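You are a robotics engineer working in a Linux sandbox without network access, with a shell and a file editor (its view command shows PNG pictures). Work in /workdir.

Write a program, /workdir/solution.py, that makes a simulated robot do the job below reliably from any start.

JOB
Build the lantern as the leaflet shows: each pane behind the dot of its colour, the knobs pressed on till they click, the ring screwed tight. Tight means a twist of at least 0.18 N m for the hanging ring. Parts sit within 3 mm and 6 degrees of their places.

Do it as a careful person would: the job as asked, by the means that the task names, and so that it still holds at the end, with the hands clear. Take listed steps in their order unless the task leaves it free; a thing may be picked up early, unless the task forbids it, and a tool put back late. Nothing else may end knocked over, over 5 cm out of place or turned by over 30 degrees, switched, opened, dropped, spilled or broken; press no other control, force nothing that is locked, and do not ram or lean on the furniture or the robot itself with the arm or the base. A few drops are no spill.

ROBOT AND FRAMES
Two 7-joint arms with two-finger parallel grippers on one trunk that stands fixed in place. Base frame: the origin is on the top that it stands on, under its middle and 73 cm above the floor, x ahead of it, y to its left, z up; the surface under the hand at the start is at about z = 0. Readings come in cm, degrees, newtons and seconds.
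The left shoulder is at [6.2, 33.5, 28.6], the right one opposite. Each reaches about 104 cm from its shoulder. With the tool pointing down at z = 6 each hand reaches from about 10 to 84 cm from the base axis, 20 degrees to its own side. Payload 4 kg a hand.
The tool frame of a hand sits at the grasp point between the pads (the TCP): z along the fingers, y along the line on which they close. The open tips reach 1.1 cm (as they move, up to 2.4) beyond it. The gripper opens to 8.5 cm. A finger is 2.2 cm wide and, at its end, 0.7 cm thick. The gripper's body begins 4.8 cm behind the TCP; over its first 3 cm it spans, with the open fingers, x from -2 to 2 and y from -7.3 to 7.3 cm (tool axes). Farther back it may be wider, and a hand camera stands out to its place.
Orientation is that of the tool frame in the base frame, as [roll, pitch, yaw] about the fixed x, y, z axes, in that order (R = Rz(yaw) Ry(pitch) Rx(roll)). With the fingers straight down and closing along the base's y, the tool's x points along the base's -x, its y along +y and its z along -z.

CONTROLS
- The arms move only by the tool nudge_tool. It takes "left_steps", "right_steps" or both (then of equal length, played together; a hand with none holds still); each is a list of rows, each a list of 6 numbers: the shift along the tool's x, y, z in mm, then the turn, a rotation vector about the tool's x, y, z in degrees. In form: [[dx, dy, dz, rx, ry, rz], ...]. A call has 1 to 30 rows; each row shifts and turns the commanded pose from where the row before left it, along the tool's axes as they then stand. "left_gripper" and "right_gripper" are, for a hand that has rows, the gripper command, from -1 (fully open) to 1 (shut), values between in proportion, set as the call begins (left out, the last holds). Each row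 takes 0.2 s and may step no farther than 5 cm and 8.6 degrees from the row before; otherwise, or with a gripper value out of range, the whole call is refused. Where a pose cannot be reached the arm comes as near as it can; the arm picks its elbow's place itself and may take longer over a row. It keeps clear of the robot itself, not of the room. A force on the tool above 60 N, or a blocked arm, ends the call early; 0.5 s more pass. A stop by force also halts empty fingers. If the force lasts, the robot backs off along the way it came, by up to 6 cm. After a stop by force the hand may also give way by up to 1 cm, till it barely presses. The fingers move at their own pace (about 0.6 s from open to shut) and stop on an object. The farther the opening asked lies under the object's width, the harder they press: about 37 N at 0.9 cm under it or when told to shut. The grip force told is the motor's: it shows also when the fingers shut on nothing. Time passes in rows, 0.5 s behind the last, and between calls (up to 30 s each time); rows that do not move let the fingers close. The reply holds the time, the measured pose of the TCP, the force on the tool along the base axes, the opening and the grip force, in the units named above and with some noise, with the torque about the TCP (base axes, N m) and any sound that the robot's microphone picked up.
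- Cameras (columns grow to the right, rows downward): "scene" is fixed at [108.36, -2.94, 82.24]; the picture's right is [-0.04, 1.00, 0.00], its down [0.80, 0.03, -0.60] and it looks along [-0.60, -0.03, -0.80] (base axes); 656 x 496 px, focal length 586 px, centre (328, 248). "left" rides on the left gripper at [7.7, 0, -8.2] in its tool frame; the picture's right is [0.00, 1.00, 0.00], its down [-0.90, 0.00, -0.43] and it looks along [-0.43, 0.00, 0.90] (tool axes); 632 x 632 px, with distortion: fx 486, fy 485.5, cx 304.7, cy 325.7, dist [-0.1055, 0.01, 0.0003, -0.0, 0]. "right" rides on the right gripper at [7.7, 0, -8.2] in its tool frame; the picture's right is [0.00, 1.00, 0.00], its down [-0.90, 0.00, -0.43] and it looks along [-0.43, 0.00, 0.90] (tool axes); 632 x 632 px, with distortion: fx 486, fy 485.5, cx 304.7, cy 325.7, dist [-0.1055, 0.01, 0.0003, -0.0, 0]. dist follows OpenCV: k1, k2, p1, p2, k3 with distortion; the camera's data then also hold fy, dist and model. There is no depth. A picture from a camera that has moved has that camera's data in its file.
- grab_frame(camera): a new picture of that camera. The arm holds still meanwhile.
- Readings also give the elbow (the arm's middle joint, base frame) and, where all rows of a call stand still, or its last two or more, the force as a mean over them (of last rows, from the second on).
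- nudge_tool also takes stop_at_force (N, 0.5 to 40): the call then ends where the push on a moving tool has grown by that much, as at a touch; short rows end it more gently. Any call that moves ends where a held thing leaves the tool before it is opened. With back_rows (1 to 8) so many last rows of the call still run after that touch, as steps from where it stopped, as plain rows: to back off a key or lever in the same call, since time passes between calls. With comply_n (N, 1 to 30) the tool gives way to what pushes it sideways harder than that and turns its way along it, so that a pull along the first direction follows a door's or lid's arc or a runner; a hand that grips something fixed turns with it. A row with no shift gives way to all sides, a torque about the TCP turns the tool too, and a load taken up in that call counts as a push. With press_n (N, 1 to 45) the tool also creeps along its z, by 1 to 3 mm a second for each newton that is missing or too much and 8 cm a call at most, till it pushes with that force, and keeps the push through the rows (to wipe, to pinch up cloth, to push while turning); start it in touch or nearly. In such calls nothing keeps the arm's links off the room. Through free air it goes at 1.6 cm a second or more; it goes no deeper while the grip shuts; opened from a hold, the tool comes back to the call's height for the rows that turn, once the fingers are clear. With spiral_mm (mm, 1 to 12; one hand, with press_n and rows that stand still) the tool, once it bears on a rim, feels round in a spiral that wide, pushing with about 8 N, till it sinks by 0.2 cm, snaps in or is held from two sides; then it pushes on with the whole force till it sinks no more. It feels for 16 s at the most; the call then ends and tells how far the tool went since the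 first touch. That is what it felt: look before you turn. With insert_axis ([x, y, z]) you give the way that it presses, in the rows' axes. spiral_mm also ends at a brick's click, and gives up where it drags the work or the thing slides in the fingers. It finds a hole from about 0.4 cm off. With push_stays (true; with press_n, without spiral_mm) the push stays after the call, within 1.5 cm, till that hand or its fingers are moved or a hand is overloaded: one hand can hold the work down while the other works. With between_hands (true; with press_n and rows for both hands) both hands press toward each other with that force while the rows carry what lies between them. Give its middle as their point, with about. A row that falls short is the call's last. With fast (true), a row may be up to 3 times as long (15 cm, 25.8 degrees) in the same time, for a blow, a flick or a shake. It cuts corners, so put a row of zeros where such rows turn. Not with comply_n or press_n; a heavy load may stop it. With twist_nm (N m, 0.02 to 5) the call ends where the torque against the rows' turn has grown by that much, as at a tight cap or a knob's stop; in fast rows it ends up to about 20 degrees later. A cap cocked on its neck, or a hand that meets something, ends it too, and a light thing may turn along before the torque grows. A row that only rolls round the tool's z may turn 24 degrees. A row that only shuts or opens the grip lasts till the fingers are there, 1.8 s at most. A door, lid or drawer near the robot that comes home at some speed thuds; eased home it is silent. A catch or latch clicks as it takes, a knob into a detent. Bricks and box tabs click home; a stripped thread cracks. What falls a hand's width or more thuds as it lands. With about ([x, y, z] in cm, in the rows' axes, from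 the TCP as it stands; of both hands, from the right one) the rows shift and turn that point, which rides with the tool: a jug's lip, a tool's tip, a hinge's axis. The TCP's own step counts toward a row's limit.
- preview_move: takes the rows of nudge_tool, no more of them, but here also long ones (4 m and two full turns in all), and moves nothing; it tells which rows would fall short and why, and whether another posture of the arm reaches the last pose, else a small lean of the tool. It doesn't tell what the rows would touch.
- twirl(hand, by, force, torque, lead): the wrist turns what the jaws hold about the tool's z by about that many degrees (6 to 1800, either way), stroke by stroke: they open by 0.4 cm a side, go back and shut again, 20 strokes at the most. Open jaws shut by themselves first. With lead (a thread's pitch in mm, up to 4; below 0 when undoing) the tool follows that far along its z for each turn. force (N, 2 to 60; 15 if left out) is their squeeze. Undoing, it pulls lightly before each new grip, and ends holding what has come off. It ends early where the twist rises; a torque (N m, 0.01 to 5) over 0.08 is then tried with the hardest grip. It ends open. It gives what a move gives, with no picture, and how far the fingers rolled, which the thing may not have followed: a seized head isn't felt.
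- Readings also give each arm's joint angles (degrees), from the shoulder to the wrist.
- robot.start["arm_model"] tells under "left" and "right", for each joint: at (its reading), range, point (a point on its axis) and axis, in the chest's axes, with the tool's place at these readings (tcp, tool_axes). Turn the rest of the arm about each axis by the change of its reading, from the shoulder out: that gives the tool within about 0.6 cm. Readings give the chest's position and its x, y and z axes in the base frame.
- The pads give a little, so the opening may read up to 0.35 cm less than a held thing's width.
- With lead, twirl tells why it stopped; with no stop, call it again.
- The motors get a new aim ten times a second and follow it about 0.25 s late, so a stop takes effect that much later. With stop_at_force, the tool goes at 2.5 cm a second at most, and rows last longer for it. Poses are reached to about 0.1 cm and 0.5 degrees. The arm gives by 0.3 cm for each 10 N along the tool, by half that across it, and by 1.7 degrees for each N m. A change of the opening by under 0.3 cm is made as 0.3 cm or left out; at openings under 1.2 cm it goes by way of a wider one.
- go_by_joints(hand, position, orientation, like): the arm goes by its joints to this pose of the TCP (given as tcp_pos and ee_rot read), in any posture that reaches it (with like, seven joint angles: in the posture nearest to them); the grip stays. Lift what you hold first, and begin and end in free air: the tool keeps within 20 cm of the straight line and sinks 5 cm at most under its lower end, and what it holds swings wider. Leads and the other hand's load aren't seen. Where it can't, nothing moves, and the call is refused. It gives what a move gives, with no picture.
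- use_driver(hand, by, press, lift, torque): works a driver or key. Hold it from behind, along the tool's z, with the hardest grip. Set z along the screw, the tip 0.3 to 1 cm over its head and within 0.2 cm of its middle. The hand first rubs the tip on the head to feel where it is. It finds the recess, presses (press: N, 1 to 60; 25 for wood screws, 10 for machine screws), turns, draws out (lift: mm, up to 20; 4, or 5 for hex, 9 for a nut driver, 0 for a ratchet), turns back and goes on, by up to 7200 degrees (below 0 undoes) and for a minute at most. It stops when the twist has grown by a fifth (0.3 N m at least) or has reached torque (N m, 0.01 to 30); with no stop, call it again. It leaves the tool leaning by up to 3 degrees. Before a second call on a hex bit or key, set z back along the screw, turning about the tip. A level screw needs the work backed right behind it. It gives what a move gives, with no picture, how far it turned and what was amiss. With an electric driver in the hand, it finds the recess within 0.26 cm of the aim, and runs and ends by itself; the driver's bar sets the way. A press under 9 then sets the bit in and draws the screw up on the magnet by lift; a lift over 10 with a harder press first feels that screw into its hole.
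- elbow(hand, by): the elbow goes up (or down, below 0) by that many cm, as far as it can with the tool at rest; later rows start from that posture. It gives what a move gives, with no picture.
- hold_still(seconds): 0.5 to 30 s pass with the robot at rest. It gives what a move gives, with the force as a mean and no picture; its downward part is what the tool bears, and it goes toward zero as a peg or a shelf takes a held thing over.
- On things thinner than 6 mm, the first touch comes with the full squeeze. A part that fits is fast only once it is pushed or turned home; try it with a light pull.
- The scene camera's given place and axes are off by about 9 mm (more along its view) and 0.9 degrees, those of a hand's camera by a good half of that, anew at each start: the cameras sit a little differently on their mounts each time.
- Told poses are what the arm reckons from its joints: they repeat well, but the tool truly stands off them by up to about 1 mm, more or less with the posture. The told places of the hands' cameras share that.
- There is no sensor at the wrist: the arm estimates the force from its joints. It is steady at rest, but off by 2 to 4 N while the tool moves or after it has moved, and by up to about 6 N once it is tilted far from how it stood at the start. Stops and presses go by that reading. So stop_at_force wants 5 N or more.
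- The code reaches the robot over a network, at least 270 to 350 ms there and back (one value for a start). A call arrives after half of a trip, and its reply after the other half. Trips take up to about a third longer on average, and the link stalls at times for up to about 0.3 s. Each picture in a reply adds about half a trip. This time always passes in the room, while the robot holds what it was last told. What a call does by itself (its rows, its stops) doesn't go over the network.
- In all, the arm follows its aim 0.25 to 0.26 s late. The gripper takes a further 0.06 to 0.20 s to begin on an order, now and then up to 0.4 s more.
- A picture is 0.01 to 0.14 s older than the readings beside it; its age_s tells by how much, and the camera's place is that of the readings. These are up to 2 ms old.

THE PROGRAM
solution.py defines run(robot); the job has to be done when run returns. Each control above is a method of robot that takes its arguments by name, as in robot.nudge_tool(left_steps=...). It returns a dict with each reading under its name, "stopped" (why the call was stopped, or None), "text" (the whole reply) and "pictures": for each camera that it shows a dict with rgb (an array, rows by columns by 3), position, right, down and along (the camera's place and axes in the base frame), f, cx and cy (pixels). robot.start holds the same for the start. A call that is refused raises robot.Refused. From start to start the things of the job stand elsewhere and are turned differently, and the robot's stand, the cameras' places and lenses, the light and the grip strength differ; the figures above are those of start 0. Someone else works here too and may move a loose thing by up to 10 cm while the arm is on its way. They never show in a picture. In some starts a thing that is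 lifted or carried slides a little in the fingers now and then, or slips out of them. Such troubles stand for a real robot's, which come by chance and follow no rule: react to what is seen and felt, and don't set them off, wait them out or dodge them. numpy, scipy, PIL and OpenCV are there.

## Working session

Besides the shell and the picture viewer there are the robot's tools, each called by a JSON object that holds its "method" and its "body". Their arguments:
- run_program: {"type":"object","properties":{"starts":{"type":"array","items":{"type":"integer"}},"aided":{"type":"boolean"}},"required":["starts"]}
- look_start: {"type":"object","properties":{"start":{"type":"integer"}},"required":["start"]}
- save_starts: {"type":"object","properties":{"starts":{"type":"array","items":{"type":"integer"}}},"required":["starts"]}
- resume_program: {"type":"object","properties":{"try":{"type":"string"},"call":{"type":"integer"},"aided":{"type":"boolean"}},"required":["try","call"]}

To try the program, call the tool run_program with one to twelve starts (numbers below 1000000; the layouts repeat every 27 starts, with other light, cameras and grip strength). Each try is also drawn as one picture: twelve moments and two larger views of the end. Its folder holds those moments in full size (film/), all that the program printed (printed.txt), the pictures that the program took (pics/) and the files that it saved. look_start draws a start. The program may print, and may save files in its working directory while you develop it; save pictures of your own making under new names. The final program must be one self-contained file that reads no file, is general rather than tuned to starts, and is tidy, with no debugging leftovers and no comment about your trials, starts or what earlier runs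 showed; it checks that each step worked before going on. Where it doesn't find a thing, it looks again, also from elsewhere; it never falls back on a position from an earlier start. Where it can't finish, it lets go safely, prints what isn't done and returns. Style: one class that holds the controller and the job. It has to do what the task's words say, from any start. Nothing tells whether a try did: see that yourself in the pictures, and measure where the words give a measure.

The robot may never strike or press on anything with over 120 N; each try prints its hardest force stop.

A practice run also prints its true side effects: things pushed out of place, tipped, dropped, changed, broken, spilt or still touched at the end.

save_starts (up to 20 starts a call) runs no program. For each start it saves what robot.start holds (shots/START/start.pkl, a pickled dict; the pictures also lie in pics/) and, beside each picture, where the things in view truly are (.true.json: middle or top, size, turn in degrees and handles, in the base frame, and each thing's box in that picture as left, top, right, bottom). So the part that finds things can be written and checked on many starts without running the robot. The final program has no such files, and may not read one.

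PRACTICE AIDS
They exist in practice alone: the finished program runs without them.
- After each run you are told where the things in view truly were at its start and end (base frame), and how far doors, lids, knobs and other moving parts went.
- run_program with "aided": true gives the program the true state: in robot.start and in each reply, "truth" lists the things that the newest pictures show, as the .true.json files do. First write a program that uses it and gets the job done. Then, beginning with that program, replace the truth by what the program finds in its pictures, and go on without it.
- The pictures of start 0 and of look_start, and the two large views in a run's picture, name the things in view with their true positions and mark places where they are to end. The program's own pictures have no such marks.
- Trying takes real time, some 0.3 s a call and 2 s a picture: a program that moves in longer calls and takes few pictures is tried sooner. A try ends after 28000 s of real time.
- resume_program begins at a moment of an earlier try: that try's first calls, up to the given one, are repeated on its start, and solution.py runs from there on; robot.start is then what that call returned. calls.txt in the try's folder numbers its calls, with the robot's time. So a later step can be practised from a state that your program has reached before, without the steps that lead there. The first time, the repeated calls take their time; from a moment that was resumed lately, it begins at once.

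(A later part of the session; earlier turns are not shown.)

```bash
cd /workdir && f(){ awk -F'[][]' -v a=$2 -v b=$3 '$2>=a && $2<=b' runs/013_start$1/log.txt | cut -c1-215; }; f 0 129 159; echo; f 4 215 236; echo; f 7 268 278; f 9 249 254
```

```text
[129]   nudge_tool {'stop_at_force': 7.0} t 360.0 [42.77, -3.92, 13.3] [-179.9, 14.9, -136.0] F [1.4, 1.0, 1.9] T [-0.41, 0.2, -0.02] w 2.0 stopped in row 11 (left hand): FORCE
[129]  = slide_on candle True short [ 0.03 -0.01  0.15] [0.0s cpu, sim 360.0, real 567]
[130]  nudge_tool {'stop_at_force': 15} t 361.9 [42.81, -3.97, 13.3] [-180.0, 14.9, -136.0] F [0.5, 1.1, 1.3] T [-0.23, 0.13, 0.05] w 2.0 stopped in row 5 (left hand): FORCE
[131]  nudge_tool {'stop_at_force': 25} t 364.4 [42.8, -4.0, 13.3] [-180.0, 14.9, -135.9] F [-2.0, -0.5, 1.1] T [-0.06, -0.25, -0.05] w 2.0 stopped in row 7 (left hand): FORCE
[132]  nudge_tool {'stop_at_force': 40} t 367.1 [42.83, -4.06, 13.2] [-179.5, 15.2, -135.8] F [-5.2, 6.0, 32.7] T [-0.05, 0.16, -0.08] w 2.0 
[133]  nudge_tool {'left_gripper': 0.3647058823529411} t 369.2 [42.81, -4.06, 13.2] [-179.6, 15.2, -135.8] F [1.5, 0.2, 0.8] T [-0.24, 0.23, -0.05] w 2.64 
[134]  nudge_tool {} t 370.7 [42.22, -4.43, 14.18] [-179.9, 14.8, -135.9] F [0.5, -0.2, 0.2] T [-0.02, 0.01, 0.02] w 2.64 
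[135]   fit#297 frame v[135] q 0.72 d [0.03 0.03 0.  ] [-0. -0. -0.] -> (43.06 -3.68 0.00 tilt 0.0 yaw 134.0 ax 118)
[135]   fit#298 candle v[135] q 0.75 d [ 0.13  0.05 -0.02] [ 0.3  0.5 -0.5] -> (43.17 -3.58 7.68 tilt 0.5 yaw -102.3 ax -33)
[135]  = sits candle candle True (43.17 -3.58 7.70 tilt 0.0 yaw 134.0 ax 118) q 0.75 [0.1s cpu, sim 370.7, real 591]
[135] = install candle  [2.5s cpu, sim 370.7, real 591]
[135] CHECKPOINT red pane
[135]  = plan red pane cost 0.71 right h 11.0 hold [ 0.    0.   12.62] axis [ 0. -0. -1.] [0.2s cpu, sim 370.7, real 591]
[136]   nudge_tool {} t 373.4 [42.18, -4.45, 20.81] [-179.9, 14.8, -135.8] F [-1.0, 0.6, -0.9] T [0.07, -0.17, -0.23] w 2.64 
[137]   go_by_joints {'hand': 'left'} t 378.2 [37.1, 54.86, 40.0] [180.0, 0.0, 35.2] F [1.9, 0.6, -0.1] T [-0.01, 0.28, -0.07] w 2.64 
[138]   nudge_tool {'right_gripper': -1.0} t 379.8 [37.11, -54.77, 40.02] [179.9, -0.1, -35.0] F [0.7, -0.8, -0.2] T [0.22, 0.12, -0.02] w 8.53 
[139]   go_by_joints {'hand': 'right'} t 383.0 [60.9, -23.8, 25.72] [179.9, -0.4, 40.1] F [-0.3, 0.3, 0.9] T [-0.09, -0.19, 0.06] w 8.53 
[140]   fit#299 red pane v[140] q 0.89 d [ 0.05  0.01 -0.46] [ 1.  -1.   0.6] -> (57.04 -27.11 0.33 tilt 1.4 yaw 135.4 ax -136)
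[140]   fit#300 red pane v[140] q 0.87 d [-0.35 -0.33  0.01] [ 0.  -0.  -0.2] -> (56.69 -27.44 0.01 tilt 0.0 yaw 135.2 ax -138)
[141]   go_by_joints {'hand': 'right'} t 388.8 [56.74, -27.45, 19.27] [-179.9, -0.1, -44.7] F [-0.5, 0.0, 0.7] T [-0.03, -0.11, 0.17] w 8.53 
[142]   nudge_tool {'right_gripper': 0.5529411764705883} t 390.9 [56.74, -27.45, 19.25] [-179.9, -0.1, -44.6] F [-0.6, -0.1, 0.6] T [-0.01, -0.12, 0.16] w 1.91 
[143]   nudge_tool {'stop_at_force': 10} t 392.7 [56.68, -27.46, 17.6] [-179.9, -0.1, -44.6] F [0.2, -0.2, 0.2] T [0.01, -0.05, 0.13] w 1.91 
[144]   fit#301 red pane v[140, 144] q 0.93 d [0.34 0.32 0.63] [ 0.3 -0.4 -0.5] -> (57.04 -27.12 0.63 tilt 0.5 yaw 134.7 ax -138)
[144]   fit#302 red pane v[140, 144] q 0.91 d [-0.05 -0.05 -0.03] [ 0.  -0.  -0.1] -> (56.98 -27.17 0.77 tilt 0.0 yaw 134.6 ax -133)
[145]   nudge_tool {'stop_at_force': 10} t 395.1 [56.97, -27.12, 15.87] [-179.9, -0.1, -45.1] F [0.0, 0.3, 1.7] T [-0.12, -0.08, 0.11] w 1.91 
[146]   nudge_tool {'stop_at_force': 7.0} t 397.3 [57.0, -27.13, 13.37] [-179.9, -0.1, -45.1] F [-0.8, 0.5, 0.6] T [-0.08, -0.08, 0.21] w 1.91 
[147]   nudge_tool {'right_gripper': 1.0} t 398.9 [57.01, -27.14, 13.4] [-179.9, -0.2, -45.1] F [-1.0, 0.3, 0.7] T [-0.11, -0.06, 0.2] w 0.29 
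[148]   nudge_tool {'stop_at_force': 10} t 401.2 [56.97, -27.15, 16.45] [-179.8, -0.2, -45.1] F [-0.4, -0.1, -0.2] T [-0.04, -0.08, -0.04] w 0.29 
[148]  = take red pane width 0.29 hold [-0.04  0.02 12.63] [0.3s cpu, sim 401.2, real 628]
[149]   nudge_tool {} t 403.9 [56.95, -27.12, 30.89] [-179.9, -0.1, -45.1] F [0.6, 0.2, -0.2] T [0.0, 0.07, 0.01] w 0.29 
[150]   go_by_joints {'hand': 'right'} t 409.5 [46.3, -11.61, 33.03] [180.0, -0.2, 66.7] F [1.0, -0.9, -0.2] T [0.23, -0.08, 0.04] w 0.29 
[151]   fit#303 red pane v[151] q 0.72 d [-0.03  0.06 -0.  ] [-0.2  0.1 -0.6] -> (46.37 -11.67 20.40 tilt 0.3 yaw -113.0 ax 179)
[151]   fit#304 red pane v[151] q 0.90 d [-0.55  0.07  0.39] [ 0.1 -0.8 -1.4] -> (46.16 -12.14 20.00 tilt 0.8 yaw -112.2 ax 66)
[151]   fit#305 frame v[151] q 0.92 d [-0.08 -0.09  0.03] [0.  0.  0.1] -> (42.98 -3.76 0.03 tilt 0.0 yaw 134.1 ax -54)
[152]   nudge_tool {'stop_at_force': 10} t 414.1 [48.71, -5.83, 29.5] [-179.9, -1.2, 65.7] F [-0.3, -0.7, 0.3] T [0.09, -0.28, 0.12] w 0.29 
[153]   nudge_tool {'stop_at_force': 10} t 416.3 [48.68, -5.87, 26.64] [180.0, -1.2, 65.7] F [0.4, -0.5, 0.1] T [0.07, 0.0, 0.23] w 0.29 
[154]   fit#306 red pane v[154] q 0.68 d [-0.01 -0.06  0.  ] [ 0.2  0.  -0.1] -> (48.57 -6.18 13.60 tilt 0.3 yaw -113.0 ax -84)
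[154]   fit#307 red pane v[154] q 0.71 d [-0.44 -0.05  0.22] [ 0.3 -1.7 -0.5] -> (48.40 -6.57 13.38 tilt 1.5 yaw -112.6 ax 55)
[154]   fit#308 frame v[151, 154] q 0.93 d [ 0.01 -0.02  0.04] [ 0.  0. -0.] -> (42.99 -3.79 0.04 tilt 0.0 yaw 134.1 ax -33)
[155]   nudge_tool {'stop_at_force': 10} t 418.3 [48.71, -5.85, 25.93] [180.0, -1.1, 65.7] F [-0.3, -0.9, -0.6] T [0.12, 0.01, 0.24] w 0.29 
[155]  = aim   [0.2s cpu, sim 418.3, real 661]
[156]   nudge_tool {'stop_at_force': 7.0} t 420.4 [48.76, -5.8, 25.16] [180.0, -1.2, 65.7] F [-0.4, 0.1, 2.2] T [0.07, -0.06, 0.2] w 0.29 stopped in row 6 (right hand): FORCE
[156]  = slide_on red pane True short [ 0.07  0.06 10.29] [0.0s cpu, sim 420.4, real 666]
[157]  nudge_tool {'right_gripper': 0.6941176470588235} t 422.1 [48.76, -5.81, 25.15] [180.0, -1.2, 65.7] F [-0.3, 0.1, 1.2] T [0.06, -0.09, 0.19] w 1.28 
[157]  TEXT heard: thud
[158]  nudge_tool {} t 423.6 [48.62, -5.87, 28.21] [180.0, -1.2, 65.7] F [0.9, -0.2, 0.3] T [0.11, 0.05, -0.01] w 1.28 
[159]   fit#309 frame v[159] q 0.89 d [-0.02 -0.01  0.01] [-0.  0. -0.] -> (42.97 -3.79 0.01 tilt 0.0 yaw 134.1 ax 9)
[159]   fit#310 red pane v[159] q 0.00 d [0. 0. 0.] [0. 0. 0.] -> (48.59 -6.23 1.81 tilt 0.0 yaw -113.4 ax 9)
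[159]  = sits red pane red pane False (48.59 -6.23 1.81 tilt 0.0 yaw -113.4 ax 9) q 0.00 [0.1s cpu, sim 423.6, real 672]
[159] PRINT red pane: it does not sit right

[215]   nudge_tool {'right_gripper': 1.0} t 545.7 [42.01, -41.48, 13.4] [-180.0, 0.0, 90.5] F [-0.2, -0.3, 0.6] T [-0.05, 0.17, -0.04] w 0.29 
[216]   nudge_tool {'stop_at_force': 10} t 547.9 [41.96, -41.49, 16.43] [179.9, 0.0, 90.5] F [0.5, -1.8, -2.5] T [0.16, 0.16, 0.02] w 0.29 
[216]  = take yellow pane width 0.29 hold [-1.000e-02  0.000e+00  1.261e+01] [0.3s cpu, sim 547.9, real 883]
[217]   nudge_tool {} t 550.5 [41.95, -41.5, 30.79] [179.9, 0.0, 90.5] F [1.1, -1.2, -3.2] T [0.2, 0.21, -0.03] w 0.29 
[218]   go_by_joints {'hand': 'right'} t 557.6 [47.04, -16.65, 32.94] [179.9, 0.2, 5.3] F [-0.1, -1.2, -0.9] T [0.16, -0.06, -0.05] w 0.29 
[219]   fit#331 yellow pane v[219] q 0.47 d [ 0.02 -0.04  0.  ] [ 0.3 -0.1  0.1] -> (47.00 -16.63 20.33 tilt 0.4 yaw 5.4 ax -33)
[219]   fit#332 yellow pane v[219] q 0.80 d [-0.59  0.17  0.19] [-0.3 -2.8 -2. ] -> (46.41 -16.90 20.15 tilt 3.0 yaw 7.5 ax 13)
[219]   fit#333 frame v[219] q 0.91 d [ 0.08 -0.03  0.02] [-0.  -0.1  0.1] -> (52.54 -10.01 0.02 tilt 0.1 yaw 27.9 ax 173)
[220]   nudge_tool {'stop_at_force': 10} t 562.0 [53.07, -16.0, 29.21] [-179.6, -2.8, 3.4] F [-0.6, -0.4, -0.3] T [-0.03, -0.09, -0.1] w 0.29 
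[221]   nudge_tool {'stop_at_force': 10} t 564.1 [53.06, -16.04, 26.43] [-179.6, -2.8, 3.4] F [0.8, -0.5, 0.6] T [-0.04, 0.09, -0.08] w 0.29 
[222]   fit#334 yellow pane v[222] q 0.68 d [-0.02 -0.03  0.  ] [ 0.3  0.1 -0.1] -> (53.07 -16.08 13.62 tilt 0.4 yaw 5.7 ax -102)
[222]   fit#335 yellow pane v[222] q 0.75 d [-0.35 -0.02  0.3 ] [ 0.3 -0.1  0.1] -> (52.76 -16.12 13.30 tilt 0.4 yaw 5.5 ax -67)
[222]   fit#336 frame v[219, 222] q 0.93 d [-0.02  0.02  0.02] [ 0.  -0.1 -0. ] -> (52.52 -9.99 0.02 tilt 0.1 yaw 27.9 ax -166)
[223]   nudge_tool {'stop_at_force': 10} t 566.0 [53.07, -16.04, 25.73] [-179.6, -2.8, 3.4] F [0.1, -0.2, 0.4] T [-0.18, -0.07, 0.01] w 0.29 
[223]  = aim   [0.3s cpu, sim 566.0, real 916]
[224]   nudge_tool {'stop_at_force': 7.0} t 567.8 [53.12, -16.01, 25.11] [-179.6, -2.8, 3.4] F [-0.2, -1.3, 2.0] T [0.09, -0.05, -0.03] w 0.29 stopped in row 5 (right hand): FORCE
[225]   nudge_tool {'press_n': 8, 'spiral_mm': 3, 'insert_axis': [-0.048849769795613264, 0.006972925631982218, 0.9987817971404197]} t 585.2 [53.09, -16.25, 25.06] [-179.5, -3.8, 2.4] F [2.4, 0.1, 5.6] T [-0.01, -0.0
[225]   TEXT the right tool went since the first touch: [-0.01, -0.25, -0.04]
[226]   nudge_tool {'stop_at_force': 7.0} t 586.7 [53.0, -16.33, 25.11] [-179.6, -3.2, 3.2] F [1.2, 0.2, -0.3] T [-0.11, 0.11, -0.06] w 0.29 stopped in row 3 (right hand): FORCE
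[226]  = slide_on yellow pane False short [-0.05 -0.32 10.48] [0.0s cpu, sim 586.7, real 985]
[227]  nudge_tool {} t 587.9 [52.91, -16.36, 27.03] [-179.6, -3.2, 3.3] F [0.9, -0.1, -1.8] T [0.0, 0.28, -0.16] w 0.29 
[228]   nudge_tool {} t 589.3 [53.02, -16.32, 31.04] [-179.6, -2.7, 3.3] F [0.2, -0.2, -1.2] T [0.0, 0.12, -0.03] w 0.29 
[229]   go_by_joints {'hand': 'right'} t 590.7 [47.05, -16.39, 32.99] [-179.6, -2.8, 3.3] F [1.8, -0.6, -2.1] T [0.11, 0.28, -0.17] w 0.29 
[230]   fit#337 yellow pane v[230] q 0.83 d [-0.02  0.01  0.  ] [ 0.   0.1 -0.1] -> (47.05 -16.47 20.18 tilt 0.1 yaw 5.6 ax -138)
[230]   fit#338 yellow pane v[230] q 0.85 d [-0.55  0.02  0.43] [ 0.  -1.4  0.1] -> (46.55 -16.51 19.72 tilt 1.4 yaw 5.4 ax -0)
[230]   fit#339 frame v[230] q 0.90 d [ 0.02 -0.01  0.02] [ 0.  -0.1  0.1] -> (52.55 -10.00 0.02 tilt 0.1 yaw 28.0 ax -179)
[231]   nudge_tool {'stop_at_force': 10} t 595.1 [53.08, -16.05, 29.26] [-179.6, -2.8, 3.3] F [0.1, -0.9, 0.4] T [0.18, 0.18, 0.0] w 0.29 
[232]   nudge_tool {'stop_at_force': 10} t 597.2 [53.08, -16.02, 26.41] [-179.6, -2.7, 3.3] F [1.0, -0.7, 0.7] T [-0.07, 0.26, 0.02] w 0.29 
[233]   fit#340 yellow pane v[233] q 0.71 d [-0.02 -0.03  0.  ] [ 0.2  0.1 -0.1] -> (53.06 -16.07 13.60 tilt 0.3 yaw 5.6 ax -86)
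[233]   fit#341 yellow pane v[233] q 0.74 d [-0.33 -0.01  0.27] [ 0.2 -0.3  0. ] -> (52.77 -16.10 13.31 tilt 0.4 yaw 5.5 ax -37)
[233]   fit#342 frame v[230, 233] q 0.93 d [-0.01  0.03  0.03] [ 0.  -0.1 -0. ] -> (52.54 -9.97 0.03 tilt 0.1 yaw 28.0 ax -161)
[234]   nudge_tool {'stop_at_force': 10} t 599.0 [53.08, -16.02, 25.72] [-179.6, -2.7, 3.3] F [0.7, -0.2, 0.2] T [-0.08, 0.19, -0.03] w 0.29 
[234]  = aim   [0.2s cpu, sim 599.0, real 1010]
[235]   nudge_tool {'stop_at_force': 7.0} t 601.0 [53.12, -16.0, 25.08] [-179.6, -2.8, 3.3] F [-0.2, -1.0, 0.9] T [-0.02, 0.04, -0.08] w 0.29 stopped in row 6 (right hand): FORCE
[235]  = slide_on yellow pane True short [ 5.000e-02 -1.000e-02  1.044e+01] [0.0s cpu, sim 601.0, real 1014]
[236]  nudge_tool {'right_gripper': 0.6941176470588235} t 602.6 [53.12, -16.0, 25.08] [-179.6, -2.8, 3.3] F [0.0, -1.0, 0.4] T [0.0, 0.05, -0.08] w 1.28 
[236]  TEXT heard: thud, thud

[268]   nudge_tool {'right_gripper': 1.0} t 691.5 [67.36, -12.13, 13.42] [-179.8, 0.0, -45.6] F [-0.2, 1.4, 2.2] T [-0.12, -0.25, 0.1] w 0.27 
[269]   nudge_tool {'stop_at_force': 10} t 693.7 [67.32, -12.12, 16.42] [-179.7, 0.0, -45.6] F [-0.5, 1.3, 0.3] T [-0.04, -0.19, 0.11] w 0.27 
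[269]  = take green pane width 0.27 hold [ 0.02  0.04 12.65] [0.2s cpu, sim 693.7, real 1208]
[270]   nudge_tool {} t 696.4 [67.43, -12.15, 30.91] [-179.7, 0.0, -45.6] F [0.6, 0.8, 1.3] T [-0.11, -0.03, 0.18] w 0.27 
[271]   go_by_joints {'hand': 'right'} t 699.0 [46.65, 6.54, 33.16] [-179.8, 0.1, -12.7] F [-0.5, 1.1, -1.3] T [0.08, -0.19, 0.05] w 0.27 
[272]   fit#359 green pane v[272] q 0.76 d [-0.02 -0.12 -0.  ] [0.5 0.1 0.7] -> (46.66 6.66 20.51 tilt 0.5 yaw 166.5 ax -100)
[272]   fit#360 green pane v[272] q 0.92 d [-0.14 -0.08  0.41] [0.1 1.5 1.5] -> (46.54 6.66 20.11 tilt 1.4 yaw 165.7 ax 170)
[272]   fit#361 frame v[272] q 0.87 d [ 0.   -0.07  0.02] [0.  0.  0.1] -> (51.17 -0.88 0.02 tilt 0.0 yaw 144.8 ax -81)
[273]   nudge_tool {'stop_at_force': 10} t 703.6 [52.95, 4.93, 29.48] [-179.8, 1.4, -11.3] F [-1.0, 1.6, -0.3] T [-0.2, -0.12, -0.03] w 0.27 
[274]   nudge_tool {'stop_at_force': 10} t 705.8 [52.99, 4.96, 26.7] [-179.8, 1.4, -11.2] F [-0.6, 1.2, 2.4] T [-0.17, 0.15, 0.16] w 0.27 
[275]   fit#362 green pane v[275] q 0.84 d [-0.01  0.   -0.  ] [-0.  0. -0.] -> (52.57 5.13 13.65 tilt 0.2 yaw 167.2 ax -177)
[275]   fit#363 green pane v[275] q 0.87 d [-0.39 -0.03 -0.  ] [ 0.2 -2.3 -0.1] -> (52.20 5.24 13.66 tilt 2.2 yaw 167.3 ax -17)
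[275]   fit#364 frame v[272, 275] q 0.92 d [-0.   -0.01  0.03] [ 0.  -0.   0.1] -> (51.16 -0.89 0.03 tilt 0.0 yaw 144.9 ax -146)
[276]   nudge_tool {'stop_at_force': 10} t 707.8 [52.91, 4.98, 25.98] [-179.8, 1.4, -11.2] F [-0.8, 1.1, 2.1] T [-0.19, -0.03, -0.02] w 0.27 
[276]  = aim   [0.2s cpu, sim 707.8, real 1237]
[277]   nudge_tool {'stop_at_force': 7.0} t 710.0 [52.99, 5.03, 25.25] [-179.8, 1.3, -11.2] F [-1.4, 0.2, 2.4] T [0.02, -0.17, -0.05] w 0.27 stopped in row 7 (right hand): FORCE
[277]  = slide_on green pane True short [ 0.06  0.11 10.37] [0.0s cpu, sim 710.0, real 1243]
[278]  nudge_tool {'right_gripper': 0.6941176470588235} t 711.7 [52.99, 4.92, 25.24] [-179.8, 1.3, -11.2] F [-1.0, 0.4, 1.7] T [0.05, -0.1, -0.01] w 1.29 
[278]  TEXT heard: thud
[249]   nudge_tool {'stop_at_force': 10} t 625.3 [38.38, -1.5, 26.2] [179.9, 0.1, 80.6] F [-0.7, -1.4, 1.2] T [0.21, -0.1, 0.1] w 0.28 
[250]   fit#354 red pane v[250] q 0.85 d [-0.01  0.01  0.  ] [-0.2  0.1  0.1] -> (38.39 -1.51 13.60 tilt 0.2 yaw -99.4 ax -174)
[250]   fit#355 red pane v[250] q 0.86 d [0.12 0.01 0.51] [-0.1  3.   0.1] -> (38.42 -1.38 13.09 tilt 3.0 yaw -99.4 ax -102)
[250]   fit#356 frame v[247, 250] q 0.87 d [0.05 0.01 0.  ] [-0.  -0.1 -0.1] -> (44.51 -2.43 0.00 tilt 0.1 yaw 148.2 ax 167)
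[251]   nudge_tool {'stop_at_force': 10} t 627.1 [38.39, -1.45, 25.5] [179.9, 0.1, 80.6] F [-0.6, -0.6, 0.0] T [0.16, -0.07, 0.07] w 0.28 
[251]  = aim   [0.2s cpu, sim 627.1, real 1061]
[252]   nudge_tool {'stop_at_force': 7.0} t 633.9 [38.41, -1.48, 18.21] [179.9, 0.2, 80.6] F [-0.4, 0.2, -0.1] T [0.04, 0.04, 0.11] w 0.28 
[253]   nudge_tool {'stop_at_force': 7.0} t 637.6 [38.38, -1.49, 15.48] [180.0, 0.1, 80.6] F [-1.9, -1.0, 0.4] T [0.11, -0.04, 0.25] w 0.28 stopped in row 14 (right hand): FORCE
[253]  = slide_on red pane True short [-0.04 -0.05  1.09] [0.0s cpu, sim 637.6, real 1094]
[254]  nudge_tool {'right_gripper': 0.6941176470588235} t 639.2 [38.48, -1.45, 15.47] [179.9, 0.1, 80.6] F [-1.0, -0.9, -0.1] T [0.1, -0.04, 0.25] w 1.27 
```

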